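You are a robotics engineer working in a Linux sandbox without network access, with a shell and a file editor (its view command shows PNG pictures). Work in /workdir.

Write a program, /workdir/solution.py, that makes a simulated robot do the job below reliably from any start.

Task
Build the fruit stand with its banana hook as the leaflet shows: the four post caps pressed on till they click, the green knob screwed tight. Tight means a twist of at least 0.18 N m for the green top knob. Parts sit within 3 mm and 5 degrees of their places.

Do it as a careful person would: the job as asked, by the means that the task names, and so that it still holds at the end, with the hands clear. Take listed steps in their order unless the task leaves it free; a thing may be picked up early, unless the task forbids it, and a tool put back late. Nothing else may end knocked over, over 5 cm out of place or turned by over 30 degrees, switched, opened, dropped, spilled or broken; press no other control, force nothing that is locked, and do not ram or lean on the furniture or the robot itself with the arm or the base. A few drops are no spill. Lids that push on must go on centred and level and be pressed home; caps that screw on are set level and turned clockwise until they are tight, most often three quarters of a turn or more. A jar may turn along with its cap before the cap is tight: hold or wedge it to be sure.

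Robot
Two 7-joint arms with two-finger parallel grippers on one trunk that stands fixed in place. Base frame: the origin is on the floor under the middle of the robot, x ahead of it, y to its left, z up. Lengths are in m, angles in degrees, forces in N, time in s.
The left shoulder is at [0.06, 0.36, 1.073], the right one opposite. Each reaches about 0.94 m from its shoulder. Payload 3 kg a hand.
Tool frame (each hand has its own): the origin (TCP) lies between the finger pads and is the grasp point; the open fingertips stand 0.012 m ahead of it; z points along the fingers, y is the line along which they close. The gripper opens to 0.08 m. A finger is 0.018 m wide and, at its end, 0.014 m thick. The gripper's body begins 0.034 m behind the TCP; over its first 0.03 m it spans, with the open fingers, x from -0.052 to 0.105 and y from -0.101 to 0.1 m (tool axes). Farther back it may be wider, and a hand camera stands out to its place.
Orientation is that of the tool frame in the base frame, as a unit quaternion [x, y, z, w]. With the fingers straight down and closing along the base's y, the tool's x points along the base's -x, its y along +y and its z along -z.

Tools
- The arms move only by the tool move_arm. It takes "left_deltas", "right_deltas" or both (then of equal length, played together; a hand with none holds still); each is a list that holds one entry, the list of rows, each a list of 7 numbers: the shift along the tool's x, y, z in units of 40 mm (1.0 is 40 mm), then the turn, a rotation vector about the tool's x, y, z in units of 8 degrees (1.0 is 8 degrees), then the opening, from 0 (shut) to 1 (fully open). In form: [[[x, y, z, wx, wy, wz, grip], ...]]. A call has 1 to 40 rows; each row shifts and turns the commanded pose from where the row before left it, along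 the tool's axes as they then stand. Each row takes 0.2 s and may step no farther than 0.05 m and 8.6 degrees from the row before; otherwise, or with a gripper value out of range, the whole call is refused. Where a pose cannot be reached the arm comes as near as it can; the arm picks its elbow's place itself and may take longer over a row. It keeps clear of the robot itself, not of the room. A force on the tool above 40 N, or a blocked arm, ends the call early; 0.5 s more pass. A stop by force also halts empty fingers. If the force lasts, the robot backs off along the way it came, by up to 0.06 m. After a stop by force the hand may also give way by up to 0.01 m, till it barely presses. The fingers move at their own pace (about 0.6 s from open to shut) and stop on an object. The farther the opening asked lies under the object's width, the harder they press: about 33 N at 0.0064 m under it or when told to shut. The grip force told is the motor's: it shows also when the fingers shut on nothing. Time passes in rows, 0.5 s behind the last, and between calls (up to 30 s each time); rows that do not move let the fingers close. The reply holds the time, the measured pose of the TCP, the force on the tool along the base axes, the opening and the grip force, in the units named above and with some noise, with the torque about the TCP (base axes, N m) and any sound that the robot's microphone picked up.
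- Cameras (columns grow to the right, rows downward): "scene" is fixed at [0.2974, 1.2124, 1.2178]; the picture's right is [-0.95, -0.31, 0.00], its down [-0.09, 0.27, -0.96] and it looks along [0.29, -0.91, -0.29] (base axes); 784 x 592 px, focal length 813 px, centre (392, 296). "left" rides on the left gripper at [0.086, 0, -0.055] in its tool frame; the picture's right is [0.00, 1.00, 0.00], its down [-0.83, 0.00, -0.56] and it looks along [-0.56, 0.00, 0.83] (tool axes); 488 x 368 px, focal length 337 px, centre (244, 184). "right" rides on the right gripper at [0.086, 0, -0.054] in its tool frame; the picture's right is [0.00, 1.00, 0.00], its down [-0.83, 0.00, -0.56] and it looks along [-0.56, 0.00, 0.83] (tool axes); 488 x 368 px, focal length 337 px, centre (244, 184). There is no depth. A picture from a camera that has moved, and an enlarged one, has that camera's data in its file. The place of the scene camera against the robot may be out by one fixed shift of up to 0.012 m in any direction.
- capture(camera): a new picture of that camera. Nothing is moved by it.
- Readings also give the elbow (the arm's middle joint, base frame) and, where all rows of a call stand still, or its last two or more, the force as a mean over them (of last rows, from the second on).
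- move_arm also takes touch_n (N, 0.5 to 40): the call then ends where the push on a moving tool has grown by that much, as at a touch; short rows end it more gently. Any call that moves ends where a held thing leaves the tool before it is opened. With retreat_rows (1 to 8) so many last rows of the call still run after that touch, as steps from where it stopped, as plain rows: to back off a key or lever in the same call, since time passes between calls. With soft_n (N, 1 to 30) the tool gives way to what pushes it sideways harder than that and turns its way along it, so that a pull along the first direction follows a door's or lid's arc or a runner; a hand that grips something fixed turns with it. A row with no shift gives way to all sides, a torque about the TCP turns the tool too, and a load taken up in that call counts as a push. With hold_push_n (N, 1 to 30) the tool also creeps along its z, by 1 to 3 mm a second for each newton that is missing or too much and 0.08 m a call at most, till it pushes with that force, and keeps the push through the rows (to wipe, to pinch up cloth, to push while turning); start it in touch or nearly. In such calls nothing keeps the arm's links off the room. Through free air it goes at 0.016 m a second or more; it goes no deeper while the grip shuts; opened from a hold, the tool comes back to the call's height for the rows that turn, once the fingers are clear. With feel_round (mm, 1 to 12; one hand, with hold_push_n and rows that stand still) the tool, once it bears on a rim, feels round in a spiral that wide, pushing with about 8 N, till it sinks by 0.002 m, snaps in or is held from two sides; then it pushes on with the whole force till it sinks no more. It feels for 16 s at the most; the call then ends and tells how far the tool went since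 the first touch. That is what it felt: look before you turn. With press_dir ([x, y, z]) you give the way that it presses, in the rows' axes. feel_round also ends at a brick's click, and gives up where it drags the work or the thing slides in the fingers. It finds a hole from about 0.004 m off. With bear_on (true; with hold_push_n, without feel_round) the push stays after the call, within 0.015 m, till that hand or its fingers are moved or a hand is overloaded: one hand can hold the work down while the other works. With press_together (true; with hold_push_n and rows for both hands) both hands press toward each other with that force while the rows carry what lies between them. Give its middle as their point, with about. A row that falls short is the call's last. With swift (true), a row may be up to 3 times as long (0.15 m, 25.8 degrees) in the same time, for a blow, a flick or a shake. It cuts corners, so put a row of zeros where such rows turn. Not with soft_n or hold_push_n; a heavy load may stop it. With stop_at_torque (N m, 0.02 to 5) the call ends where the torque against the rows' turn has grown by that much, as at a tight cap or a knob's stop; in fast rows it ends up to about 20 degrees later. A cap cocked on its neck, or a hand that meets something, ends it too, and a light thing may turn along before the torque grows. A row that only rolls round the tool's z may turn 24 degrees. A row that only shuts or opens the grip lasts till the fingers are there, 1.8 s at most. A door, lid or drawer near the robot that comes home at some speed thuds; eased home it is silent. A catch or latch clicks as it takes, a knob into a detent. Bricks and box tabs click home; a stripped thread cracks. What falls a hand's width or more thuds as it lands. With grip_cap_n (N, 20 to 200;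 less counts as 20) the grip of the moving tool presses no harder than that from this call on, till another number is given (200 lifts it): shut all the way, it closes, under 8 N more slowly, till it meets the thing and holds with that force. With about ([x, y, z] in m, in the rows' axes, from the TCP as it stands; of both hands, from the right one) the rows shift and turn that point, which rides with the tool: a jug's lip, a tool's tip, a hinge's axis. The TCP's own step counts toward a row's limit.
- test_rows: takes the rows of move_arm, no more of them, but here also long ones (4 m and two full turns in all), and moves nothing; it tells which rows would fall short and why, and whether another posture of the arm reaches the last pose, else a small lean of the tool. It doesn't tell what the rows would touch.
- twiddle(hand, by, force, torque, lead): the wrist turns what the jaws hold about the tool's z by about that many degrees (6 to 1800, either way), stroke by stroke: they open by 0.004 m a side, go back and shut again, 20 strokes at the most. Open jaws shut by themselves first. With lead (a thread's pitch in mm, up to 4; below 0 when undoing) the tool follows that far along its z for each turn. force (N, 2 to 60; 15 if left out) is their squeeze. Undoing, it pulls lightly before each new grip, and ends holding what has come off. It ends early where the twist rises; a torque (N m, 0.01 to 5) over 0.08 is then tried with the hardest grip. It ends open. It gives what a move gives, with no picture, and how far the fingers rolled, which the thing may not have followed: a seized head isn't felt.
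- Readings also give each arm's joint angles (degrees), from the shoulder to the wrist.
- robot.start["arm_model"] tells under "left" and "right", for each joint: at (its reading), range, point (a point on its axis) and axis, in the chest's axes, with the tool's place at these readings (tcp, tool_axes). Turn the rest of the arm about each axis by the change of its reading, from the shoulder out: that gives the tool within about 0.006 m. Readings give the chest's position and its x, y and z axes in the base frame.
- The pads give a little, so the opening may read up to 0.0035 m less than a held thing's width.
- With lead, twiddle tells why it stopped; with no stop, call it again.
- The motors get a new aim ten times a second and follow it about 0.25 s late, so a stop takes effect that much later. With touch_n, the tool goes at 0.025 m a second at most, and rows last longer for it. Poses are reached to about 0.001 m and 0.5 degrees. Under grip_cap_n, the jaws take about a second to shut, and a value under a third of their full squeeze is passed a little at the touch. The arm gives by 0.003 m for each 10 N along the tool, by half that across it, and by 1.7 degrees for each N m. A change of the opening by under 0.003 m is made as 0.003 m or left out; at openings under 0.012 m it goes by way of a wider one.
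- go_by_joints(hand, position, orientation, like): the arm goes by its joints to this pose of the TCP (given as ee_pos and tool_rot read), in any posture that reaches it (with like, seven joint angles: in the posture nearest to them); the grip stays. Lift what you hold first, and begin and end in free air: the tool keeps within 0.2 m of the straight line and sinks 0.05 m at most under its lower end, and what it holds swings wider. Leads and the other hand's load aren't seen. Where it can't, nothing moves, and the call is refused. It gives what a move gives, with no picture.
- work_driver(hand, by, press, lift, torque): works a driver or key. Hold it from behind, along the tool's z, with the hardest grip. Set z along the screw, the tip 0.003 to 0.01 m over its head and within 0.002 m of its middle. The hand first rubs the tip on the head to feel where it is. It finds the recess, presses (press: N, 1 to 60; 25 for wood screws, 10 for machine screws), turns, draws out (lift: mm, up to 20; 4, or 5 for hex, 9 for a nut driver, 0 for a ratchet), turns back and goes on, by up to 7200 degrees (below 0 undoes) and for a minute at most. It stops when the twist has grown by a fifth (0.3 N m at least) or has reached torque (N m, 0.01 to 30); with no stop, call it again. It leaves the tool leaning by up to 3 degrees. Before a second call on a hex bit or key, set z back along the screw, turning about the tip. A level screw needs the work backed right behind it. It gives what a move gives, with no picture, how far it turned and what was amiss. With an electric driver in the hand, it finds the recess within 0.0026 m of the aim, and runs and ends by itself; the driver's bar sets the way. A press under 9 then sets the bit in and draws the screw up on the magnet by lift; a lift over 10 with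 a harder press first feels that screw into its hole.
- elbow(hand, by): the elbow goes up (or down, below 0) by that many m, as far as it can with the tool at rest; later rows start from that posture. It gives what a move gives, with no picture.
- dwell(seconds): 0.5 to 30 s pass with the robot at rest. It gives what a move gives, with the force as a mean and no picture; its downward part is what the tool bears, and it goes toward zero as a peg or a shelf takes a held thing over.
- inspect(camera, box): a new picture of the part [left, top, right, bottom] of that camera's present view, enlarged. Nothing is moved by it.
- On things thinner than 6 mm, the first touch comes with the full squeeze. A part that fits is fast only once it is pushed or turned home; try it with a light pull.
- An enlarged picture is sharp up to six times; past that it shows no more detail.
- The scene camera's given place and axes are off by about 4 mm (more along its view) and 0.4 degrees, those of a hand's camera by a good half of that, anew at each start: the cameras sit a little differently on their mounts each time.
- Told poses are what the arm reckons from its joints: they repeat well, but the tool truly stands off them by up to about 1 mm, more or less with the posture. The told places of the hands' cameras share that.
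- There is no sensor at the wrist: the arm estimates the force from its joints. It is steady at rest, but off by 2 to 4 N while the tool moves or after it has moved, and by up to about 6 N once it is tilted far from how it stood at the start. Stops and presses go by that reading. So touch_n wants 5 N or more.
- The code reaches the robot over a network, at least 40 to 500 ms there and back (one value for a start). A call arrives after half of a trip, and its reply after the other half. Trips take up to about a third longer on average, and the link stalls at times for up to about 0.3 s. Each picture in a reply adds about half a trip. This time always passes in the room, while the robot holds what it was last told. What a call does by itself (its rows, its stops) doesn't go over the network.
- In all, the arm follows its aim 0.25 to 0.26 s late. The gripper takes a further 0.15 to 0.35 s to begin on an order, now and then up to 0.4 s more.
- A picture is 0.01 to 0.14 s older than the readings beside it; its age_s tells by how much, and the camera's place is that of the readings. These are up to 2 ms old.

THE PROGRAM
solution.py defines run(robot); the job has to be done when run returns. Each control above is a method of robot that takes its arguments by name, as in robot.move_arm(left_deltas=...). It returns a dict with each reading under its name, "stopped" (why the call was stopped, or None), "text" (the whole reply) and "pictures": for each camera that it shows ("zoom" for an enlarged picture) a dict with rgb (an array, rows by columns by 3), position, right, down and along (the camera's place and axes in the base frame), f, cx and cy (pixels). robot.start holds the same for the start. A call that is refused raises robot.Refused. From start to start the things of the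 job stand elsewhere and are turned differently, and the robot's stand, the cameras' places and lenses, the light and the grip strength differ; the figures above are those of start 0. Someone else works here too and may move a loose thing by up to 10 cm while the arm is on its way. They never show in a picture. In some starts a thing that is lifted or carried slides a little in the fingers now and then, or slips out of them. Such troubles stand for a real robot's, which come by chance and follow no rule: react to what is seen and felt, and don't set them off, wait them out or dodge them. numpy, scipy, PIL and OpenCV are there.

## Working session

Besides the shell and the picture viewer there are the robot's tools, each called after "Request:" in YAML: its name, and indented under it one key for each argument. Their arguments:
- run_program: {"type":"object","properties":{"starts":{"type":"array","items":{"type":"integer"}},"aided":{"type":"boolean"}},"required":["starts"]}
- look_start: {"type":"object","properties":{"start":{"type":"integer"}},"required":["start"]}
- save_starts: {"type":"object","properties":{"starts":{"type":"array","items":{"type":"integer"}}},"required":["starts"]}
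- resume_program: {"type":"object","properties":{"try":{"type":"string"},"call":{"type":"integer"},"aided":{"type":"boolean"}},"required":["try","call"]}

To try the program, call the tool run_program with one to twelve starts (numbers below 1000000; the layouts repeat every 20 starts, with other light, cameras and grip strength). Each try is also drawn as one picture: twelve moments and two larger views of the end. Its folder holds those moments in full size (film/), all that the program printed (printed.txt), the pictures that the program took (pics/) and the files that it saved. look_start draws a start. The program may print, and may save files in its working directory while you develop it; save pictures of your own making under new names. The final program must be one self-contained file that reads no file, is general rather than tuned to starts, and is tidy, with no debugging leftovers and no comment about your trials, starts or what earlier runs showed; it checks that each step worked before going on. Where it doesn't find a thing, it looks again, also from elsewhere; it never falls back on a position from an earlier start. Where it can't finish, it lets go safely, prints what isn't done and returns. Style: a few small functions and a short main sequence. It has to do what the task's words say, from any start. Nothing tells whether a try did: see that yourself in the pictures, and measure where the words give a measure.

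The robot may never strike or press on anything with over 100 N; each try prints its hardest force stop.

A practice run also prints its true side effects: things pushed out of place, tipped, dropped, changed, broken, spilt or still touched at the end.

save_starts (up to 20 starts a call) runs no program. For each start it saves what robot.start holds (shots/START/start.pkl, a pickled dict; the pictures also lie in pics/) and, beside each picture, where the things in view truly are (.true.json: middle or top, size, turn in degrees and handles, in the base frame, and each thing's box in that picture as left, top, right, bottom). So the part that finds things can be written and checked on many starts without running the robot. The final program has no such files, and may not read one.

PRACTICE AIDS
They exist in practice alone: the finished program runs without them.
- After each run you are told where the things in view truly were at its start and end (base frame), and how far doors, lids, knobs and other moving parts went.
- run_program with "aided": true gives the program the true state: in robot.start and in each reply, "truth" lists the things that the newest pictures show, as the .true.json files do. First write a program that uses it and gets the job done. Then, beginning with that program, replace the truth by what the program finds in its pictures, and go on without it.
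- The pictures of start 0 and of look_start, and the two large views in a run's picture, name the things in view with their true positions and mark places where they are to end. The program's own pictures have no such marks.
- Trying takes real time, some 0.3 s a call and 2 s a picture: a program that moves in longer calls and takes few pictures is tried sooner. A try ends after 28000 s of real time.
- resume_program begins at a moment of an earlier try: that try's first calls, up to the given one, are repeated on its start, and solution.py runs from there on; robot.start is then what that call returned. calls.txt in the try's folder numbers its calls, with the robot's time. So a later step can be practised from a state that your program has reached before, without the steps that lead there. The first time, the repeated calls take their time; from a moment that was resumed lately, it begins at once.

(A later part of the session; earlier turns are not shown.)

```bash
cd /workdir/dev; cat cell.py main.py hooks.py
```

```text
# ---------------------------------------------------------------- the bench

class Bench:
    """The robot and all that it knows: the stand as far as it is built, and the loose parts."""

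    def __init__(self, robot):
        self.robot = robot
        self.arms = Arm(robot, "left"), Arm(robot, "right")
        self.stand, self.loose, self.lost, self.racks = [], [], [], []
        self.floor = None      # map of the bare bench's height
        self.in_work = None    # the part that was last reached for
        self.balked = []       # tool poses at which a grasp failed

    @property
    def base(self):
        return self.stand[0]

    @property
    def holder(self):
        return next((arm for arm in self.arms if arm.held), None)

    def other(self, arm):
        return self.arms[arm is self.arms[0]]

    def built(self, kind):
        return [thing for thing in self.stand if thing.kind is kind]

    def missing(self, kind):
        return kind.count - sum(thing.kind is kind for thing in self.stand + self.loose + self.lost)

    def obstacles(self, *excepted):
        return [thing for thing in self.stand + self.loose + self.racks if thing not in excepted]

    def look(self, arm, points=None):
        """A view from this arm's camera, enlarged round the points if there are any."""
        hands = [a.hand() for a in self.arms]
        view = View(arm.picture, arm.T @ arm.mount, arm.white, hands)
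        size = np.array(view.image.shape[1::-1])
        uv = np.clip(view.project(points), 0, size) if points is not None else np.array([0 * size, size])
        half = size * np.clip(np.max(np.ptp(uv, axis=0) / size), 0.2, 1) / 2
        middle = np.clip((uv.min(0) + uv.max(0)) / 2, half, size - half)
        if half[0] > 0.45 * size[0]:
            picture = self.robot.capture(camera=arm.side)["pictures"][arm.side]
        else:
            corners = [int(v) for v in (*(middle - half), *(middle + half))]
            picture = self.robot.inspect(camera=arm.side, box=corners)["pictures"]["zoom"]
        return View(picture, view.T, arm.white, hands)

    def route(self, arm, goal):
        """Poses that lead up and across to a place over the goal, clear of all that is known.

        A load is carried in a bow away from the table's edge."""
        things = self.obstacles(arm.held) + [self.other(arm).hand()]

        def room(T):
            solids = [arm.hand(T)] + ([Thing(arm.held.shape, T @ arm.in_hand)] if arm.held else [])
            return min(clearance(solid, things) for solid in solids)

        options = []
        for rise, (first, last) in itertools.product((0, 25, 50, 80, 120, 170), ((0, 1), (0.5, 1), (0, 0.5))):
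            height = max(arm.T[2, 3], goal[2, 3]) + rise
            A, B = (up(height - T[2, 3]) @ T for T in (arm.T, goal))
            way = [A, *arm.path(A, arm.blend(A, B, first, 0), arm.blend(A, B, last, 1), B)]
            bows = np.sin(np.linspace(0, np.pi, len(way))) * bool(arm.held) * (norm((B - A)[:2, 3]) > 150)
            way = [arm.within_reach(pose((bow * max(TABLE_EDGE + 120 - T[0, 3], 0), 0, 0)) @ T) for T, bow in zip(way, bows)]
            options.append((min(map(room, way)), way))
            if options[-1][0] >= 22:
                break
        dbg('route', arm.side, goal[:3, 3], round(arm.heading(goal)), 'room', max(o[0] for o in options), len(options))
        way = max(options, key=lambda option: option[0])[1]
        return arm.path(arm.aim, way[0]) + way[:1] + arm.path(*way)

    def travel(self, arm, goal):
        arm.raise_elbow()
        stopped = arm.follow(self.route(arm, goal)) or arm.go(goal)
        if stopped:
            raise Setback(f"the {arm.side} arm stopped on its way: {stopped}")

    def stand_by(self, arm, target=(650, 0, 800)):
        """Bring this arm aside, with its camera on the work."""
        goal = arm.aimed((620, 400 * arm.sign, 1080), target)
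        if norm((goal - arm.T)[:3, 3]) > 10 or norm(rotvec(inv(goal) @ arm.T)) > 4:
            self.travel(arm, goal)

    def tour(self, shift):
        """Views of the whole bench, three from each free hand."""
        views = {arm: [] for arm in self.arms if not arm.held}
        for arm, own in views.items():
            self.stand_by(self.other(arm))
            for eye, target in (((490, 300), (740, 300)), ((780, 490), (780, 240)), ((550, 170), (720, 0))):
                eye, target = (np.multiply(point, (1, arm.sign)) - (shift, 0) for point in (eye, target))
                self.travel(arm, arm.within_reach(arm.aimed((*eye, 1120 + shift), (*target, MAT))))
                own.append(self.look(arm))
        self.stand_by(arm)
        return views

    def calibrate(self, views, things):
        """Correct the cameras' mounts, so that all views agree on where the things are."""
        before = {arm: own[0].T for arm, own in views.items()}
        for reach in (4, 2):
            freedoms = [freedom(own, 3, 0.3) for own in views.values()]
            freedoms += [freedom([thing], (3, 3, 0), (0, 0, 2)) for thing in things]
            fit(sum(views.values(), []), things, freedoms, reach=reach)
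        for arm, own in views.items():
            arm.mount = arm.mount @ inv(before[arm]) @ own[0].T

    def survey(self):
        """Find the stand and all parts that are not built in yet."""
        for shift in (0, 30):
            views = self.tour(shift)
            every = sum(views.values(), [])
            if not self.stand:
                self.floor = floor_map(every)
            if self.find_stand(every):
                if self.holder:
                    return
                self.follow_loose(every)
                self.find_loose(views)
                if not any(map(self.missing, PARTS)):
                    return
        if not self.stand:
            raise Setback("the base is not to be seen")

    def find_stand(self, views):
        matches = [refit(views, BASE, base.T, self.obstacles(base)) for base in self.stand[:1]]
        bases = [match.thing for match in matches if match.share > 0.5] or find(views, BASE, 1, [], self.floor)
        if bases:
            self.stand = self.stand or bases
            self.move_stand(bases[0].T)
        return bool(bases)

    def find_loose(self, views):
        """Find the parts not seen so far, as they are laid out; the first ones also calibrate the cameras."""
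        first = not self.racks
        for attempt in range(3):
            if first:
                self.calibrate(views, self.stand + self.loose)
            if attempt and not any(map(self.missing, PARTS)):
                break
            for kind in filter(self.missing, PARTS):
                self.loose += find(sum(views.values(), []), kind, self.missing(kind), self.obstacles(), self.floor)
            dbg('survey', self.base.T[:3, 3], 'missing', [k.name for k in PARTS if self.missing(k)])
        if len(self.stand) == 1:
            self.racks = [Thing(RACKS[part.kind], part.T) for part in self.loose if part.kind in RACKS]

    def follow_loose(self, views):
        """See that the loose parts lie where they lay, and track down the others."""
        for part in sorted(self.loose + self.lost, key=lambda part: part is not self.in_work):
            seen, share, _ = refit(views, part.kind, part.T, self.obstacles(part))
            self.loose, self.lost = ([other for other in parts if other is not part] for parts in (self.loose, self.lost))
            if part is not self.in_work and share > 0.5:
                part.T = seen.T
                self.loose.append(part)
            else:
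                dbg('lost', part.kind.name, part.middle, round(share, 2), part is self.in_work)
                self.lost.append(part)
                if self.track_down(part, views):
                    self.loose.append(self.lost.pop())

    def circle(self, part):
        """Close views from three sides of where a part is thought to be."""
        part = rested(part, relief(self.floor, self.obstacles(part)))
        place = np.maximum(part.middle, (TABLE_EDGE, -480, TABLE))
        arm, views = self.arms[int(place[1] < 0)], []
        self.stand_by(self.other(arm))
        for yaw in (20, -70, -160):
            goals = (arm.within_reach(up(height) @ pose(place, yaw * arm.sign) @ DOWN) for height in itertools.count(110, 30))
            self.travel(arm, next(T for T in goals if clearance(arm.hand(T, 80), [part, *self.obstacles()]) > 25))
            views.append(self.look(arm))
        return views

    def track_down(self, part, views):
        """Find a part that may lie anyhow, first in these views and then from close by; returns whether it is found."""
        known, guess = self.obstacles(part), part
        if views:
            seen, share, _ = search(views, part.kind, part.middle, known, self.floor)
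            dbg('search', part.kind.name, 'near', part.middle.round(), '->', seen.middle, seen.T[:3, 0], seen.T[:3, 2], round(share, 2))
            guess = seen if share > 0.4 else part
        for _ in range(3):
            views = self.circle(guess) + views
            seen, share, _ = search(views, part.kind, guess.middle, known, self.floor)
            dbg('search close', part.kind.name, 'near', guess.middle.round(), '->', seen.middle, seen.T[:3, 0], seen.T[:3, 2], round(share, 2))
            if share > 0.5 and norm((seen.middle - guess.middle)[:2]) < 70:
                part.T = seen.T
                return True
            if share <= 0.5 and guess is part:
                break
            guess = seen if share > 0.5 else part
        return False

    def move_stand(self, T):
        motion = T @ inv(self.base.T)
        for thing in self.stand:
            thing.T = motion @ thing.T


# ---------------------------------------------------------------- the job

def on(thing, at, yaw=0):
    """A pose on a thing, which follows the thing."""
    return lambda: thing.T @ pose(at, yaw)


def in_notches(bench, x):
    """The pose of a slat, which follows both bearers."""
    def place():
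        left, right = ((inv(bench.base.T) @ bearer.T)[0, 3] for bearer in bench.built(BEARER))
        return bench.base.T @ pose((x + (left + right) / 2, 0, 28), 90 - np.degrees((left - right) / np.ptp(GROOVE_Y)))
    return place


def assemble(bench):
    """The leaflet's steps. The base is drawn within the arms' reach for them, and pushed back at the end."""
    survey(bench)
    base, home = bench.base, bench.base.T
    slide(bench, pose((680, 15, TABLE)))
    for y in GROOVE_Y:
        build_in(bench, Seat(BEARER, on(base, (0, y, 14)), 6, set_in))
    slide(bench, pose((621, 0, TABLE)))
    for x in NOTCH_X:
        build_in(bench, Seat(SLAT, in_notches(bench, x), 7, set_in))
    for y in (112.4, -112.4):
        build_in(bench, Seat(END_BOARD, on(base, (0, y, PLATE)), POST_TOP - PLATE, set_in))
    for z, x in itertools.product((PLATE, PLATE + 34), (85.3, -85.3)):
        build_in(bench, Seat(LONG_BOARD, on(base, (x, 0, z), 90), POST_TOP - z, set_in))
    for x, y in POSTS:
        build_in(bench, Seat(CAP, on(base, (x, y, POST_TOP)), 8, press_on))
    build_in(bench, Seat(MAST, on(base, (SOCKET_X, 0, PLATE)), SOCKET_TOP - PLATE, set_in))
    mast, = bench.built(MAST)
    build_in(bench, Seat(HOOK_ARM, on(mast, (0, 0, 220), 180), 19.5, set_in))
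    build_in(bench, Seat(KNOB, on(mast, (0, 0, 240)), 11, screw_on))
    slide(bench, home)


def withdraw(bench):
    """Lay down what is still held, and take both hands clear of the work."""
    free_hands(bench)
    if bench.holder:
        with contextlib.suppress(Setback):
            put_down(bench, bench.holder)
    for arm in bench.arms:
        with contextlib.suppress(Setback):
            bench.stand_by(arm)


def run(robot):
    bench = Bench(robot)
    try:
        assemble(bench)
        print("The fruit stand is built.")
    except (Setback, Failure, robot.Refused) as trouble:
        dbg('FAILED', trouble)
        left = [f"{kind.name} ({kind.count - len(bench.built(kind))})" for kind in PARTS if len(bench.built(kind)) < kind.count]
        print(f"Stopped: {trouble}. Not built in: {', '.join(left) or 'nothing, but the stand is not back in its place'}.")
    with contextlib.suppress(robot.Refused):
        withdraw(bench)


survey = insist(Bench.survey)


# ---- development hooks
import pickle as _pk, time as _tm
np.set_printoptions(precision=2, suppress=True, linewidth=200)
_LOG = []
_fit = fit
_SAVE = [True]
def _name(t): return t.kind.name if t.kind else 'hand'
def fit(views, things, freedoms, others=(), reach=4.0):
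    before = [t.T for t in things]
    r = _fit(views, things, freedoms, others, reach)
    if _SAVE[0]:
        _LOG.append(dict(views=[(v.id, v.T) for v in views], things=[(_name(t), t.T, b, m.share) for t, b, m in zip(things, before, r)],
                         others=[(_name(t), t.T) for t in others if t not in things], call=_CALLS[0]))
    return r
def _quiet(f):
    def g(*a, **k):
        was, _SAVE[0] = _SAVE[0], False
        try: return f(*a, **k)
        finally: _SAVE[0] = was
    return g
find, find_in_hand, _search = _quiet(find), _quiet(find_in_hand), _quiet(search)
_SEARCHES = []
def search(views, kind, near, known, floor):
    m = _search(views, kind, near, known, floor)
    _SEARCHES.append(dict(call=_CALLS[0], views=[(v.id, v.T) for v in views], kind=kind.name, near=near, T=m.thing.T, share=m.share,
        known=[(t.kind.name if t.kind else next('rack ' + k.name for k in RACKS if RACKS[k] is t.shape), t.T) for t in known]))
    _FLOOR[:] = [floor]
    return m
_FLOOR = []
_VIEWS = []
_CALLS = [0]
_look = Bench.look
def _look2(self, arm, points=None):
    v = _look(self, arm, points)
    v.id = len(_VIEWS)
    _VIEWS.append(dict(call=_CALLS[0], side=arm.side, T=v.T, f=v.f, centre=v.centre, white=v.white, hands=[(a.T, a.width) for a in self.arms]))
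    return v
Bench.look = _look2
class _Spy:
    def __init__(s, robot): s.r = robot; s.start = robot.start; s.Refused = robot.Refused; s.out = open('trace.txt', 'w')
    def __getattr__(s, name):
        def call(**k):
            _CALLS[0] += 1
            r = getattr(s.r, name)(**k)
            if name not in ('capture', 'inspect'):
                side = 'left' if 'left_deltas' in k or k.get('hand') == 'left' else 'right'
                extra = [l for l in r['text'].split('\n') if not l.startswith(('t:', 'left_', 'right_', 'chest', 'left joints', 'right joints'))]
                print(_CALLS[0], name, side, {a: (len(b[0]) if 'deltas' in a else b) for a, b in k.items()}, r.get(side + '_ee_pos'), 'F', r.get(side + '_wrist_force'), 'w', r.get(side + '_grip_width'), 'E', r.get(side + '_elbow'), 'J', r.get(side + '_joint angles'), r['stopped'] or '', *extra, file=s.out, flush=True)
            return r
        return call
_SPY = []
def dbg(*a): print('#', _CALLS[0], *a, file=_SPY[0].out, flush=True)
_STEP = [0]
_DEPTH = [0]
_STATES = {}
_RNG = []
_DROP_AT = [None]
_follow = Arm.follow
def _follow2(self, poses, **o):
    if self.held and _DROP_AT[0] is not None and self.opening == 0 and len(poses) > 1:
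        if o or _DROP_AT[0] < len(poses):
            k, _DROP_AT[0] = _DROP_AT[0], None
            if not o:
                _follow(self, poses[:k + 1])
                if _RNG[0].random() < _TILT:
                    self.go(self.within_reach(up(30) @ self.aim)); self.go(self.aim @ pose(turn=(_RNG[0].choice([-1, 1]) * 20, _RNG[0].choice([-1, 1]) * 20, 0)))
                dbg('TEST DROP', self.held.kind.name, self.held.middle)
                self.grip(self.span + 25); self.grip(0)
                return 'test drop'
        else: _DROP_AT[0] -= len(poses)
    return _follow(self, poses, **o)
Arm.follow = _follow2
def _step(f):
    def g(bench, *a, **k):
        if _DEPTH[0]: return f(bench, *a, **k)
        _STEP[0] += 1
        if _STEP[0] in _SKIP: return
        _STATES[_STEP[0]] = dict(call=_CALLS[0], arms=[(a.mount, a.opening) for a in bench.arms],
                                 **{key: [(t.kind.name, t.T) for t in getattr(bench, key)] for key in ('stand', 'loose')})
        dbg('=== STEP', _STEP[0], getattr(getattr(a[0], 'kind', 0), 'name', '') if a else '', 'wall', round(_tm.time() - _T0))
        if _STEP[0] > _UNTIL: raise _Done()
        _DEPTH[0] += 1
        _DROP_AT[0] = None
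        if a and isinstance(a[0], Seat) and _RNG[0].random() < _DROPS.get(_STEP[0], 0): _DROP_AT[0] = int(_RNG[0].integers(2, 26))
        try: return f(bench, *a, **k)
        except Failure as e:
            if not _DROPS or not a or not isinstance(a[0], Seat) or a[0].kind in (BEARER, MAST): raise
            print('SKIPPED', _STEP[0], a[0].kind.name); dbg('SKIPPED', e)
            withdraw(bench)
            junk = [p for p in bench.loose + bench.lost if p is bench.in_work or p in bench.lost or (p.kind is a[0].kind and (p.T[2, 2] < 0.995 or p.T[2, 3] > MAT + 3))]
            if any(p.kind is a[0].kind and p.kind in (SLAT, END_BOARD, LONG_BOARD, CAP) for p in junk) or not junk: raise
        finally: _DEPTH[0] -= 1; _dump()
    return g
class _Done(BaseException): pass
survey, slide, build_in = map(_step, (survey, slide, build_in))
_run = run
_T0 = _tm.time()
def _dump():
    _pk.dump((_VIEWS, _LOG, _SEARCHES, _FLOOR), open('log.pkl', 'wb')); _pk.dump((_SPY[0].start, _STATES), open('state.pkl', 'wb'))
def run(robot):
    spy = _Spy(robot); _SPY.append(spy)
    _RNG.append(np.random.default_rng(int(robot.start['pictures']['left']['rgb'].sum())))
    try: _run(spy)
    except _Done: pass
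    finally: _dump()
```

```bash
cd /workdir/dev; sed -n 1,290p steps.py
```

```text
# ---------------------------------------------------------------- taking a part

CANTS = [pose(turn=(angle, 0, 0)) for angle in sorted(range(-12, 13), key=abs)]


@dataclass
class Seat:
    """Where a part belongs, how far it travels in its guide to get there, and what fastens it."""
    kind: Kind
    pose: Callable
    depth: float
    fasten: Callable


class Grasp(NamedTuple):
    cost: float
    arm: Arm
    part: Thing
    hold: np.ndarray           # the tool in the part's frame
    width: float
    cant: np.ndarray = pose()  # a small sideways lean while taking it, for reach


def drawback(bench, arm, T, opening, lift, *excepted):
    """What speaks against working with the tool at this pose; infinite where it can't be done."""
    hand = arm.hand(T, opening)
    if not (arm.reaches(T) and arm.reaches(up(lift) @ T)) or headroom(hand, bench.floor) < 0.5:
        return np.inf
    room = clearance(hand, bench.obstacles(*excepted), 12)
    balks = sum(norm((T - other)[:3, 3]) < 8 for other in bench.balked)
    cost = (12 - room) ** 2 / 8 + 25 * max(0.5 - room, 0) + ((arm.heading(T) + 70 * arm.sign) / 80) ** 2 + 30 * balks
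    return cost if room > -1.2 else np.inf


def fit_for_seat(bench, arm, seat, hold):
    """The cost of building a part in with this hold, and the turn of the part that goes with it."""
    ahead, _, below = apply(inv(hold), corners_of(seat.kind.body)[1::2]).T
    cost = 25 * any(86 - ahead < 0.17 * (below + 55))   # the hand's camera would miss the near end
    spare = [part for part in bench.loose if part.kind is seat.kind]
    turns = seat.kind.turns if hold[2, 2] < -0.96 else ()
    poses = {turn: seat.pose() @ pose(yaw=turn) @ hold for turn in turns}
    return min(((cost + drawback(bench, arm, T, seat.kind.width + 5, seat.depth + 4, *spare), turn)
                for turn, T in poses.items()), default=(np.inf, 0))


@functools.cache
def holds_on(kind):
    """Poses of the tool on an upright part, each with a cost, the best first."""
    choices = itertools.product(enumerate(kind.grip_x), enumerate(kind.grip_z), (0,) if 180 in kind.turns else (0, 180), kind.leans)
    holds = [(i + 3 * k + abs(angle) / 4 + yaw / 18, pose((x, 0, z + abs(angle) / 8), yaw) @ DOWN @ lean(angle))
             for (i, x), (k, z), yaw, angle in choices]
    return sorted(holds, key=lambda pair: pair[0])


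def plan_grasp(bench, seat, parts):
    """The arm, the upright part and the grasp that leave most room, both where it lies and in its seat; or None."""
    kind, best, least = seat.kind, None, 130.0
    for arm, (cost, hold) in itertools.product(bench.arms, holds_on(kind)):
        if cost < least:
            cost += fit_for_seat(bench, arm, seat, hold)[0]
        for part, turn in itertools.product(parts, kind.turns):
            if cost < least and part.T[2, 2] > 0.9:
                T = part.T @ pose(yaw=turn) @ hold
                cant = next((C for C in CANTS if arm.reaches(T @ C) and arm.reaches(up(45) @ T @ C)), CANTS[0])
                total = cost + 4 * norm(rotvec(cant)) + norm(part.T[:2, 3] - (0, 300 * arm.sign)) / 100
                if total < least:
                    total += drawback(bench, arm, T @ cant, kind.width + 8, 45, part)
                if total < least:
                    best, least = Grasp(total, arm, part, pose(yaw=turn) @ hold, kind.width, cant), total
    return best


def look_over(bench, arm, part):
    """Measure a loose part again from close above it."""
    seen, share, _ = refit([bench.look(arm)], part.kind, part.T, bench.obstacles(part), spread=0.5)
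    dbg('look_over', part.kind.name, (inv(part.T) @ seen.T)[:3, 3], rotvec(inv(part.T) @ seen.T), round(share, 2))
    if share < 0.55:
        raise Setback(f"the {part.kind.name} is not where it was")
    return seen.T


def take(bench, grasp):
    """Pick a part up and lift it; returns the arm."""
    _, arm, part, hold, width, cant = grasp
    dbg('plan', part.kind.name, arm.side, part.T[:3, 3], 'hold', hold[:3, 3], hold[:3, 2], 'cant', rotvec(cant)[0], 'head', arm.heading(part.T @ hold).round(), 'cost', round(grasp.cost, 1))
    bench.in_work, arm.opening = part, 80.0
    bench.travel(arm, arm.within_reach(up(60) @ part.T @ hold @ cant @ up(-40)))
    part.T = look_over(bench, arm, part)
    goal = part.T @ hold @ cant
    arm.go(goal @ up(-40), step=15, touch_n=10)
    look_over(bench, arm, part)
    arm.grip(width + 2 * np.clip(clearance(arm.hand(goal, width), bench.obstacles(part)) - 3, 4, 10))
    bench.balked.append(goal)
    if arm.go(goal, step=5, touch_n=10):
        raise Setback(f"the fingers met something over the {part.kind.name}")
    arm.pinch(part, hold, width)
    bench.balked.pop()
    arm.go(up(45) @ arm.aim, step=8)
    arm.check_hold()
    return arm


def let_go(bench, arm):
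    part, arm.held = arm.held, None
    arm.grip(arm.span + 2 * np.clip(clearance(arm.hand(), bench.obstacles(part)) - 2, 2.5, 8))
    arm.go(arm.aim @ up(-35), step=8)
    arm.opening = 80.0
    arm.go(arm.within_reach(up(60) @ arm.aim))


# ---------------------------------------------------------------- setting a part right that lies badly

@functools.cache
def any_holds(kind, leans):
    """Grasps on all sides of a part: cost, the side's frame, the tool's pose and the width, the best first."""
    holds, part = [], Thing(kind.shape, pose())
    choices = itertools.product(kind.sides, range(-96, 97, 12), enumerate((2, 5, 7, 9.2, 11)), leans)
    for (side, size), x, (k, back), angle in choices:
        if abs(x) <= size[0] / 2 - 7 - 4 * kind.axial and size[1] < 72 and back < size[2] + 2:
            z = 0 if kind.turns == ROUND else max(size[2] / 2 - 10, 0)
            hold = side @ pose((x, 0, z)) @ DOWN @ lean(angle) @ up(-back)
            cost = np.degrees(np.arccos(np.clip(-hold[2, 2], -1, 1))) if kind.axial else abs(x + 36) / 4 + abs(angle) / 2
            if not kind.axial or clearance(Thing(hand_shape(round(size[1] + 8)), hold), [part], 4) > 3:
                holds.append((cost + 2 * k, side, hold, size[1]))
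    return sorted(holds, key=lambda option: option[0])


def next_holds(kind, first):
    """The grasps by which the other hand can take over from this one, a quarter roll nearer to the part's top."""
    for cost, _, hold, width in any_holds(kind, (0,)):
        if abs(hold[:3, 1] @ first[:3, 1]) < 0.1 and -hold[2, 2] > -first[2, 2] + 0.5:
            if clearance(Thing(hand_shape(round(min(width + 20, 80))), hold), [Thing(hand_shape(40), first)], 10) > 6:
                yield cost, hold, width


def dead_end(kind, hold):
    """The cost of a grasp that is neither on the part's top nor leads there."""
    return 0 if kind.axial or hold[2, 2] < -0.7 or any(next_holds(kind, hold)) else 80


def plan_any_grasp(bench, part, T, leans=None):
    """The best way to get hold of a part at this pose, however it lies; or None."""
    best, least = None, 260.0
    leans = leans or ((0, 25, -25, 45, -45) if part.kind.axial else (0, 15, -15, 30, -30))
    for (cost, side, hold, width), arm in itertools.product(any_holds(part.kind, leans), bench.arms):
        if cost < least and (T @ side)[2, 2] > 0.7:
            cost += 20 * abs((T @ hold)[2, 1]) + norm(T[:2, 3] - (0, 300 * arm.sign)) / 100
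            cost += drawback(bench, arm, T @ hold, width + 8, 45, part)
            if cost < least and (cost := cost + dead_end(part.kind, hold)) < least:
                best, least = Grasp(cost, arm, part, hold, width), cost
    return best


def plan_hand_over(bench, giver, seat):
    """The other hand's grasp on the held part; or None."""
    part, taker = giver.held, bench.other(giver)
    grasps = (Grasp(cost + min(fit_for_seat(bench, taker, seat, hold)[0], 60) + dead_end(part.kind, hold), taker, part, hold, width)
              for cost, hold, width in next_holds(part.kind, inv(giver.in_hand)))
    return min(grasps, key=lambda grasp: grasp.cost, default=None)


def meeting(bench, giver, grasp):
    """The pose of the held part at which both hands, leaning toward each other, can hold it."""
    holds = {giver: inv(giver.in_hand), grasp.arm: grasp.hold}
    first, second = holds.values()
    across, upward = unit(second[:3, 2] - first[:3, 2]) * giver.sign, -unit(second[:3, 2] + first[:3, 2])
    turn = pose()
    turn[:3, :3] = np.cross(across, upward), across, upward
    things = bench.obstacles(grasp.part)
    for z in range(900, 1100, 20):
        T = pose((630, 60, z)) @ turn @ pose(-(first + second)[:3, 3] / 2)
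        solids = [Thing(grasp.part.shape, T), *(arm.hand(T @ hold) for arm, hold in holds.items())]
        if min(clearance(solid, things) for solid in solids) > 25:
            return T
    raise Setback("there is no room to hand over")


def hand_over(bench, giver, grasp):
    """Pass the held part to the other hand; returns that arm."""
    _, taker, part, hold, width, _ = grasp
    dbg('hand_over', part.kind.name, giver.side, 'hold', hold[:3, 3], hold[:3, 2], 'from', inv(giver.in_hand)[:3, 3], round(grasp.cost, 1))
    bench.travel(giver, meeting(bench, giver, grasp) @ inv(giver.in_hand))
    taker.opening = 80.0
    bench.travel(taker, part.T @ hold @ up(-70))
    giver.read(taker.reply)
    giver.check_hold()
    for reach in (8, 3):
        free = freedom([part], (3, 1.5, 3), (1, 3, 1), giver.T)
        match, = fit([bench.look(taker), bench.look(giver)], [part], [free], [], reach)
    dbg('  seen', (giver.in_hand @ inv(part.T) @ giver.T)[:3, 3], rotvec(giver.in_hand @ inv(part.T) @ giver.T), round(match.share, 2))
    goal, taker.opening = part.T @ hold, min(width + 20, 80)
    if taker.go(goal @ up(-30), step=10, touch_n=10) or taker.go(goal, step=5, touch_n=10):
        raise Setback(f"the {taker.side} hand met something on its way to the {part.kind.name}")
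    taker.pinch(part, hold, width)
    giver.held = None
    giver.grip(giver.span + 20)
    giver.go(giver.aim @ up(-70), step=10)
    giver.opening = 80.0
    bench.stand_by(giver)
    return taker


def put_down(bench, arm):
    """Lay the held part on a free patch of the bench, as nearly upright as the grasp allows."""
    part, hold, places = arm.held, inv(arm.in_hand), []
    bare = (relief(bench.floor, bench.obstacles(part)) <= bench.floor) & (bench.floor > 0)
    free = CELL * cv2.distanceTransform(np.uint8(bare), cv2.DIST_L2, 3)
    spots = np.dstack([GRID, bench.floor])[::6, ::6].reshape(-1, 3)
    sides = [(side, size) for side, size in part.kind.sides if side[:3, 2] @ hold[:3, 2] < -0.68]
    for (side, size), yaw in itertools.product(sides, ROUND):
        T = pose((0, 0, size[2] / 2), yaw) @ inv(side)
        under = cells(apply(T, part.shape.points[::4]) + spots[:, None])
        margin, even = free[under].min(1), np.all(bench.floor[under] == spots[:, 2:], 1)
        costs = 60 * (1 - T[2, 2]) + 15 * T[0, 2] + 1.5 * np.maximum(35 - margin, 0) + norm(spots - (660, 300 * arm.sign, MAT), axis=1) / 20
        places += [(costs[k], pose(spots[k]) @ T) for k in np.flatnonzero(even & (margin > 12) & (costs < 150))]
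    best, least = None, np.inf
    for cost, T in sorted(places, key=lambda pair: pair[0]):
        if cost < least and (cost := cost + drawback(bench, arm, T @ hold, arm.span + 8, 45, part)) < least:
            best, least = T, cost
    if best is None:
        raise Setback(f"there is no room to put the {part.kind.name} down")
    dbg('put_down', part.kind.name, arm.side, best[:3, 3], best[:3, 0], best[:3, 2], round(least, 1))
    bench.travel(arm, up(25) @ best @ hold)
    arm.check_hold()
    arm.go(up(-1.5) @ best @ hold, step=3, touch_n=6)
    let_go(bench, arm)
    part.T = best


def drag_shifts(bench, part):
    """The shifts that bring a part to where it can be gripped, the best first."""
    heights, options = relief(bench.floor, bench.obstacles(part)), []
    for yaw in range(0, 360, 45):
        way = (level(upper_side(part)) @ pose(yaw=yaw))[:3, 0]
        for length in range(5, 125, 5):
            moved = Thing(part.shape, pose(length * way) @ part.T, part.kind)
            if headroom(moved, heights) < min(headroom(part, heights), 0) - 2.5 or moved.middle[0] < TABLE_EDGE + 30:
                break
            if length in (15, 30, 55, 85, 120) and (grasp := plan_any_grasp(bench, part, moved.T, (0, 30, -30))):
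                options.append((grasp.cost + length / 4, length * way))
    return [shift for _, shift in sorted(options, key=lambda pair: pair[0])]


def plan_drag(bench, part):
    """A shift for the part, and an arm and a pose of its shut fingers on the part's top that leave room for it."""
    side, size = max(((part.T @ S, size) for S, size in part.kind.sides), key=lambda pair: pair[0][2, 2])
    things, arms = bench.obstacles(part), sorted(bench.arms, key=lambda arm: norm(arm.shoulder - part.middle))
    for shift in drag_shifts(bench, part):
        for x, angle, arm, yaw in itertools.product((0, 0.2, -0.2, 0.35, -0.35), (0, 25, -25), arms, QUARTERS):
            T = level(side @ pose((x * size[0], 0, size[2] / 2))) @ pose(yaw=yaw) @ DOWN @ lean(angle) @ up(-14 - abs(angle) / 6)
            way = [pose(k * shift) @ T for k in np.linspace(0, 1, 9)]
            if all(arm.reaches(P) and clearance(arm.hand(up(-2) @ P, 0), things, 5) > 4 for P in way):
                return shift, arm, T
    raise Setback(f"the {part.kind.name} can't be got at")


def drag(bench, part):
    """Move a part that the fingers can't get round, with the fingertips pressed on its top."""
    shift, arm, T = plan_drag(bench, part)
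    dbg('drag', part.kind.name, arm.side, part.middle, 'by', shift, 'at', T[:3, 3], T[:3, 2])
    bench.in_work = part
    bench.stand_by(bench.other(arm))
    bench.travel(arm, arm.within_reach(up(30) @ T))
    arm.grip(0)
    arm.go(up(-8) @ T, step=4, touch_n=6)
    arm.go(up(-2.5) @ arm.aim, step=2)
    arm.go(pose(shift) @ arm.aim, step=4, touch_n=25)
    arm.go(arm.within_reach(up(50) @ arm.aim), step=10)
    arm.opening, part.T = 80.0, pose(shift) @ part.T
    if not bench.track_down(part, []):
        raise Setback(f"the {part.kind.name} is not where it was")


def fetch(bench, seat):
    """Get a part into a hand, so held that it can be built in; returns the arm. Parts that lie astray come first."""
    for _ in range(6):
        parts = [part for part in bench.loose if part.kind is seat.kind]
        if not parts or any(part.kind is seat.kind for part in bench.lost):
            raise Setback(f"a {seat.kind.name} is not to be found")
        parts = [part for part in parts if part.T[2, 2] < 0.995 or abs(part.T[2, 3] - MAT) > 3] or parts
        if grasp := plan_grasp(bench, seat, parts):
            bench.stand_by(bench.other(grasp.arm), seat.pose()[:3, 3])
            return take(bench, grasp)
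        grasps = list(filter(None, (plan_any_grasp(bench, part, part.T) for part in parts)))
        if not grasps:
            drag(bench, parts[0])
            continue
        grasp = min(grasps, key=lambda grasp: grasp.cost)
```

```bash
cd /workdir/dev; sed -n 290,560p steps.py
```

```text
        grasp = min(grasps, key=lambda grasp: grasp.cost)
        bench.stand_by(bench.other(grasp.arm))
        arm = take(bench, grasp)
        while not seat.kind.axial and (grasp := plan_hand_over(bench, arm, seat)):
            arm = hand_over(bench, arm, grasp)
        if not seat.kind.axial and fit_for_seat(bench, arm, seat, inv(arm.in_hand))[0] < 25:
            return arm
        put_down(bench, arm)
    raise Setback(f"the {seat.kind.name} can't be set right")


# ---------------------------------------------------------------- putting it in

def sits(part, seat):
    off = inv(seat.pose()) @ part.T
    turn = min(norm(rotvec(off @ pose(yaw=turn))) for turn in part.kind.turns)
    return norm(off[:2, 3]) < 5 and abs(off[2, 3]) < 2.5 and turn < 5


def offsets(shape, A, B):
    """How far the shape's corners at pose A stand off those at pose B: sideways, and in height."""
    apart = apply(A, shape.corners) - apply(B, shape.corners)
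    return norm(apart[:, :2], axis=1).max(), abs(apart[:, 2]).max()


def fit_work(bench, arm, part, views, reach):
    """Fit the part, the stand and the cameras to the views; returns how well the part fits."""
    stand = [thing for thing in bench.stand if thing is not part]
    upper = [thing for thing in {*stand, part} if thing.kind in (MAST, HOOK_ARM, KNOB) and thing is not arm.held]
    socket = bench.base.T @ pose((SOCKET_X, 0, (PLATE + SOCKET_TOP) / 2))
    for reach in (10,) * bool(upper and not arm.held) + (reach, 2):
        if arm.held:
            own = freedom([part], (2, 0.1, 2), (0.5 * (part.kind is MAST), 1.5 * (part.kind.turns != ROUND), 0.2), arm.T)
        else:
            own = freedom([part], (min(reach, 3), min(reach, 3), 1), (0, 1, 1))
        freedoms = [own, freedom(stand, (reach / 2, reach / 2, 0), (0, 0, reach / 4), bench.base.T),
                    freedom(views[:1], 0.7, 0.1), freedom(views[1:], 1.0, 0.15), freedom(upper, 0.3, (1.5, 1.5, 0.15), socket),
                    *(freedom([thing], thing.kind.play[:3], thing.kind.play[3:]) for thing in stand if any(thing.kind.play))]
        own, base, *_ = fit(views, [part, *stand], freedoms, bench.obstacles(part, *stand), reach)
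    dbg('   base share', round(base.share, 2)) if base.share < 0.7 else 0
    if base.share < 0.25:
        raise Setback("the stand is not where it was")
    return own.share


def find_in_hand(bench, arm, views, share):
    """Catch up with a part that has slid or turned between the fingers; returns whether it has."""
    part, tries = arm.held, []
    for sink, angle in itertools.product((0, 7), (0,) if part.kind.turns == ROUND else (0, 4, -4, 8, -8, 13, -13)):
        guess = Thing(part.shape, arm.T @ pose((0, 0, sink)) @ lean(angle) @ arm.in_hand, part.kind)
        for reach in (6, 3):
            free = freedom([guess], (4, 0.1, 4), (0, 3 * (part.kind.turns != ROUND), 0.2), arm.T)
            match, = fit(views, [guess], [free], bench.obstacles(part), reach)
        tries.append((match.share, guess.T))
    best, T = max(tries, key=lambda pair: pair[0])
    dbg('in_hand', (inv(part.T) @ T)[:3, 3], rotvec(inv(part.T) @ T), round(share, 2), round(best, 2))
    if best > max(share + 0.2, 0.6):
        part.T = T
    return part.T is T


def measure(bench, arm, part, reach, jolted=False):
    """Look at the part and the stand with both hands; returns how well the part fits."""
    around = apply(part.T, part.shape.corners)
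    around = np.vstack([around + (25, 25, 10), around - (25, 25, 30)])
    views = [bench.look(arm), bench.look(bench.other(arm), around)]
    before = part.T, bench.base.T  # dbg(
    share = fit_work(bench, arm, part, views, reach)
    if arm.held and (jolted or share < 0.55) and find_in_hand(bench, arm, views, share):
        share = fit_work(bench, arm, part, views, 2.5)
    dbg('measure', part.kind.name, 'part', (inv(before[0]) @ part.T)[:3, 3], rotvec(inv(before[0]) @ part.T), 'base', (inv(before[1]) @ bench.base.T)[:3, 3], rotvec(inv(before[1]) @ bench.base.T)[2:], 'share', round(share, 2), 'cam', (inv(arm.T) @ views[0].T - arm.mount)[:3, 3])
    if arm.held:
        arm.in_hand = inv(arm.T) @ part.T
        arm.mount = pose((0, 0.7 * (inv(arm.T) @ views[0].T - arm.mount)[1, 3], 0)) @ arm.mount
    return share


def over(arm, seat, height):
    """The tool's pose that puts the held part at this height over its seat."""
    return up(height) @ seat.pose() @ inv(arm.in_hand)


def above(part, seat):
    return (part.T - seat.pose())[2, 3]


def line_up(bench, arm, seat):
    """Bring the held part straight over its guide, by sight."""
    part = arm.held
    for _ in range(4):
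        arm.go(over(arm, seat, seat.depth + 4), step=4)
        arm.check_hold()
        measure(bench, arm, part, 2.5)
        dbg('  lined', (inv(seat.pose()) @ part.T)[:3, 3], rotvec(inv(seat.pose()) @ part.T), 'aim', round(offsets(part.shape, arm.aim @ arm.in_hand, seat.pose())[0], 2))
        if offsets(part.shape, arm.aim @ arm.in_hand, seat.pose())[0] < 0.8:
            return


def set_in(bench, arm, seat):
    """Lower the held part into its guide till it rests; after a miss, keep away from the end that caught, and circle."""
    part, entry, aside = arm.held, max(seat.depth - 8, -0.5), np.zeros(3)
    for circle in (0, 0.7, 1.2):
        line_up(bench, arm, seat)
        heights = np.linspace(seat.depth + 2, entry, 19 if circle else 7)
        way = [pose(aside + (circle * np.cos(k), circle * np.sin(k), 0)) @ over(arm, seat, z) for k, z in enumerate(heights)]
        measure(bench, arm, part, 2.5, jolted=arm.follow(way + [pose(aside) @ over(arm, seat, entry)], touch_n=10))
        dbg('entered', part.kind.name, offsets(part.shape, part.T, up(entry) @ seat.pose()), arm.reply['stopped'])
        if offsets(part.shape, part.T, up(entry) @ seat.pose())[1] < 2.2:
            arm.go(pose(aside) @ over(arm, seat, -1), step=4, touch_n=10)
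            dbg('set_in', part.kind.name, 'above', round(above(part, seat), 2), arm.reply['stopped'])
            if above(part, seat) < 2:
                return
        aside = -np.clip(50 * part.T[2, 0], -1, 1) * seat.pose()[:3, 0]
        arm.go(up(seat.depth + 9 - above(part, seat)) @ arm.aim, step=5)
    raise Setback(f"the {part.kind.name} does not go in")


def press_on(bench, arm, seat):
    """Set the held cap on its peg and press it till it clicks."""
    part = arm.held
    for _ in range(3):
        line_up(bench, arm, seat)
        arm.go(over(arm, seat, -1), step=1, touch_n=14)
        dbg('press_on touch', round(above(part, seat), 2), arm.reply['stopped'])
        for _ in range(5):
            if arm.clicked or above(part, seat) > 3:
                break
            arm.go(up(-2) @ arm.aim, step=1)
            dbg('press_on more', round(above(part, seat), 2), arm.reply[arm.side + '_wrist_force'], arm.clicked)
        if arm.clicked:
            arm.go(over(arm, seat, -1), step=2)
            return
        arm.go(over(arm, seat, seat.depth + 4), step=5)
    raise Setback(f"the {part.kind.name} does not click on")


def screw_on(bench, arm, seat):
    """Set the held knob on the stud and turn it till it is down and tight."""
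    part = arm.held
    line_up(bench, arm, seat)
    arm.go(over(arm, seat, 0), step=1, touch_n=6)
    dbg('screw_on touch', round(above(part, seat), 2), arm.reply['stopped'])
    if above(part, seat) > seat.depth - 2:
        raise Setback("the knob does not go over the stud")
    for torque in (0.3, 0.3, 0.3, 0.3, 0.3, 0.24):
        stopped = arm.twiddle(by=1080, torque=torque, lead=1.0)
        dbg('twiddle', round(above(part, seat), 2), arm.reply['fingers rolled'], arm.reply['strokes'], stopped, arm.reply.get('heard'))
        if stopped and "torque asked" in stopped and above(part, seat) < 3:
            return
    raise Failure("the knob does not come tight")


def free_hands(bench):
    """Open and raise the hands that carry nothing."""
    for arm in bench.arms:
        if arm.held and not arm.holds(arm.span):
            arm.held = None
        if not arm.held and arm.opening < 80:
            arm.grip(max(arm.width + 6, arm.opening))
            arm.go(arm.within_reach(arm.aim @ up(-50)), step=10)
            arm.opening = 80.0


def insist(step):
    """Make a step look at everything anew and try again after a setback; each second time with a new grasp."""
    def tries(bench, *goal):
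        for attempt in range(6):
            try:
                if attempt:
                    free_hands(bench)
                    bench.survey()
                if bench.holder and attempt % 2 == 0:
                    put_down(bench, bench.holder)
                return step(bench, *goal)
            except Setback as setback:
                dbg('SETBACK', setback)
                print(f"Setback: {str(setback)[:90]}")
        raise Failure("a step went wrong six times")
    return tries


@insist
def build_in(bench, seat):
    """Take a part, bring it over its seat, fasten it there and see that it sits."""
    if bench.holder and fit_for_seat(bench, bench.holder, seat, inv(bench.holder.in_hand))[0] == np.inf:
        put_down(bench, bench.holder)
    arm = bench.holder or fetch(bench, seat)
    part = arm.held
    arm.in_hand = arm.in_hand @ pose(yaw=-fit_for_seat(bench, arm, seat, inv(arm.in_hand))[1])
    bench.stand_by(bench.other(arm), seat.pose()[:3, 3])
    bench.travel(arm, arm.within_reach(over(arm, seat, seat.depth + 25)))
    arm.check_hold()
    measure(bench, arm, part, 4)
    seat.fasten(bench, arm, seat)
    let_go(bench, arm)
    share = measure(bench, arm, part, 3)
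    dbg('placed', part.kind.name, (inv(seat.pose()) @ part.T)[:3, 3], rotvec(inv(seat.pose()) @ part.T))
    if seat.fasten is set_in and not (share > 0.45 and sits(part, seat)):
        raise Setback(f"the {part.kind.name} does not sit right")
    part.T = seat.pose()
    bench.loose.remove(part)
    bench.stand.append(part)


# ---------------------------------------------------------------- moving the stand

def take_posts(bench, arms):
    """Grip the near posts, or the caps on them."""
    height, width = (POST_TOP + CAP.grip_z[0], CAP.width) if bench.built(CAP) else (POST_TOP - 14, 26)
    holds = [pose((-85.3, 112.4 * arm.sign, height), -90 * arm.sign) @ DOWN for arm in arms]
    bench.stand_by(arms[1])
    for arm, hold in zip(arms, holds):
        arm.opening = 80.0
        bench.travel(arm, up(110) @ bench.base.T @ hold)
    for rise, step in ((45, 15), (0, 5)):
        see_stand(bench, arms)
        for arm, hold in zip(arms, holds):
            arm.opening = width + 24
            if arm.go(up(rise) @ bench.base.T @ hold, step=step, touch_n=10):
                raise Setback("the fingers met something over a post")
    for arm in arms:
        arm.opening = 0.0
    move_both(arms, [[arm.aim] for arm in arms])
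    if not all(arm.holds(width) for arm in arms):
        raise Setback("the posts are not in the hands")


def leave_posts(bench, arms):
    for arm in arms:
        arm.opening = arm.width + 24
    move_both(arms, [[arm.aim] for arm in arms])
    for arm in arms:
        arm.go(up(40) @ arm.aim, step=10)
        arm.opening = 80.0
        arm.go(up(70) @ arm.aim)
    see_stand(bench, arms)


@insist
def slide(bench, goal):
    """Slide the stand over the table to this pose, with both hands."""
    take_posts(bench, bench.arms)
    start, motion = bench.base.T, inv(bench.base.T) @ goal
    shares = np.linspace(0, 1, int(norm(motion[:3, 3]) / 6 + abs(yaw_of(motion))) + 2)[1:]
    way = [start @ pose(k * motion[:3, 3], k * yaw_of(motion)) @ inv(start) for k in shares]
    move_both(bench.arms, [[step @ arm.aim for step in way] for arm in bench.arms])
    left, right = (arm.T[:2, 3] for arm in bench.arms)
    yaw = np.degrees(np.arctan2(*((left - right) * (-1, 1))))
    bench.move_stand(pose((*(left + right) / 2, TABLE), yaw) @ pose((85.3, 0, 0)))
    leave_posts(bench, bench.arms)
    if offsets(BASE.shape, bench.base.T, goal)[0] > 5:
        raise Setback("the stand did not slide all the way")


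def see_stand(bench, arms):
    views = [bench.look(arm) for arm in arms]
    seen, share, _ = refit(views, BASE, bench.base.T, bench.obstacles(bench.base), spread=0.7)
    dbg('see_stand', seen.T[:3, 3], yaw_of(seen.T).round(2), (inv(bench.base.T) @ seen.T)[:3, 3], round(share, 2))
    if share < 0.4:
        raise Setback("the stand is not where it was")
    bench.move_stand(seen.T)
```

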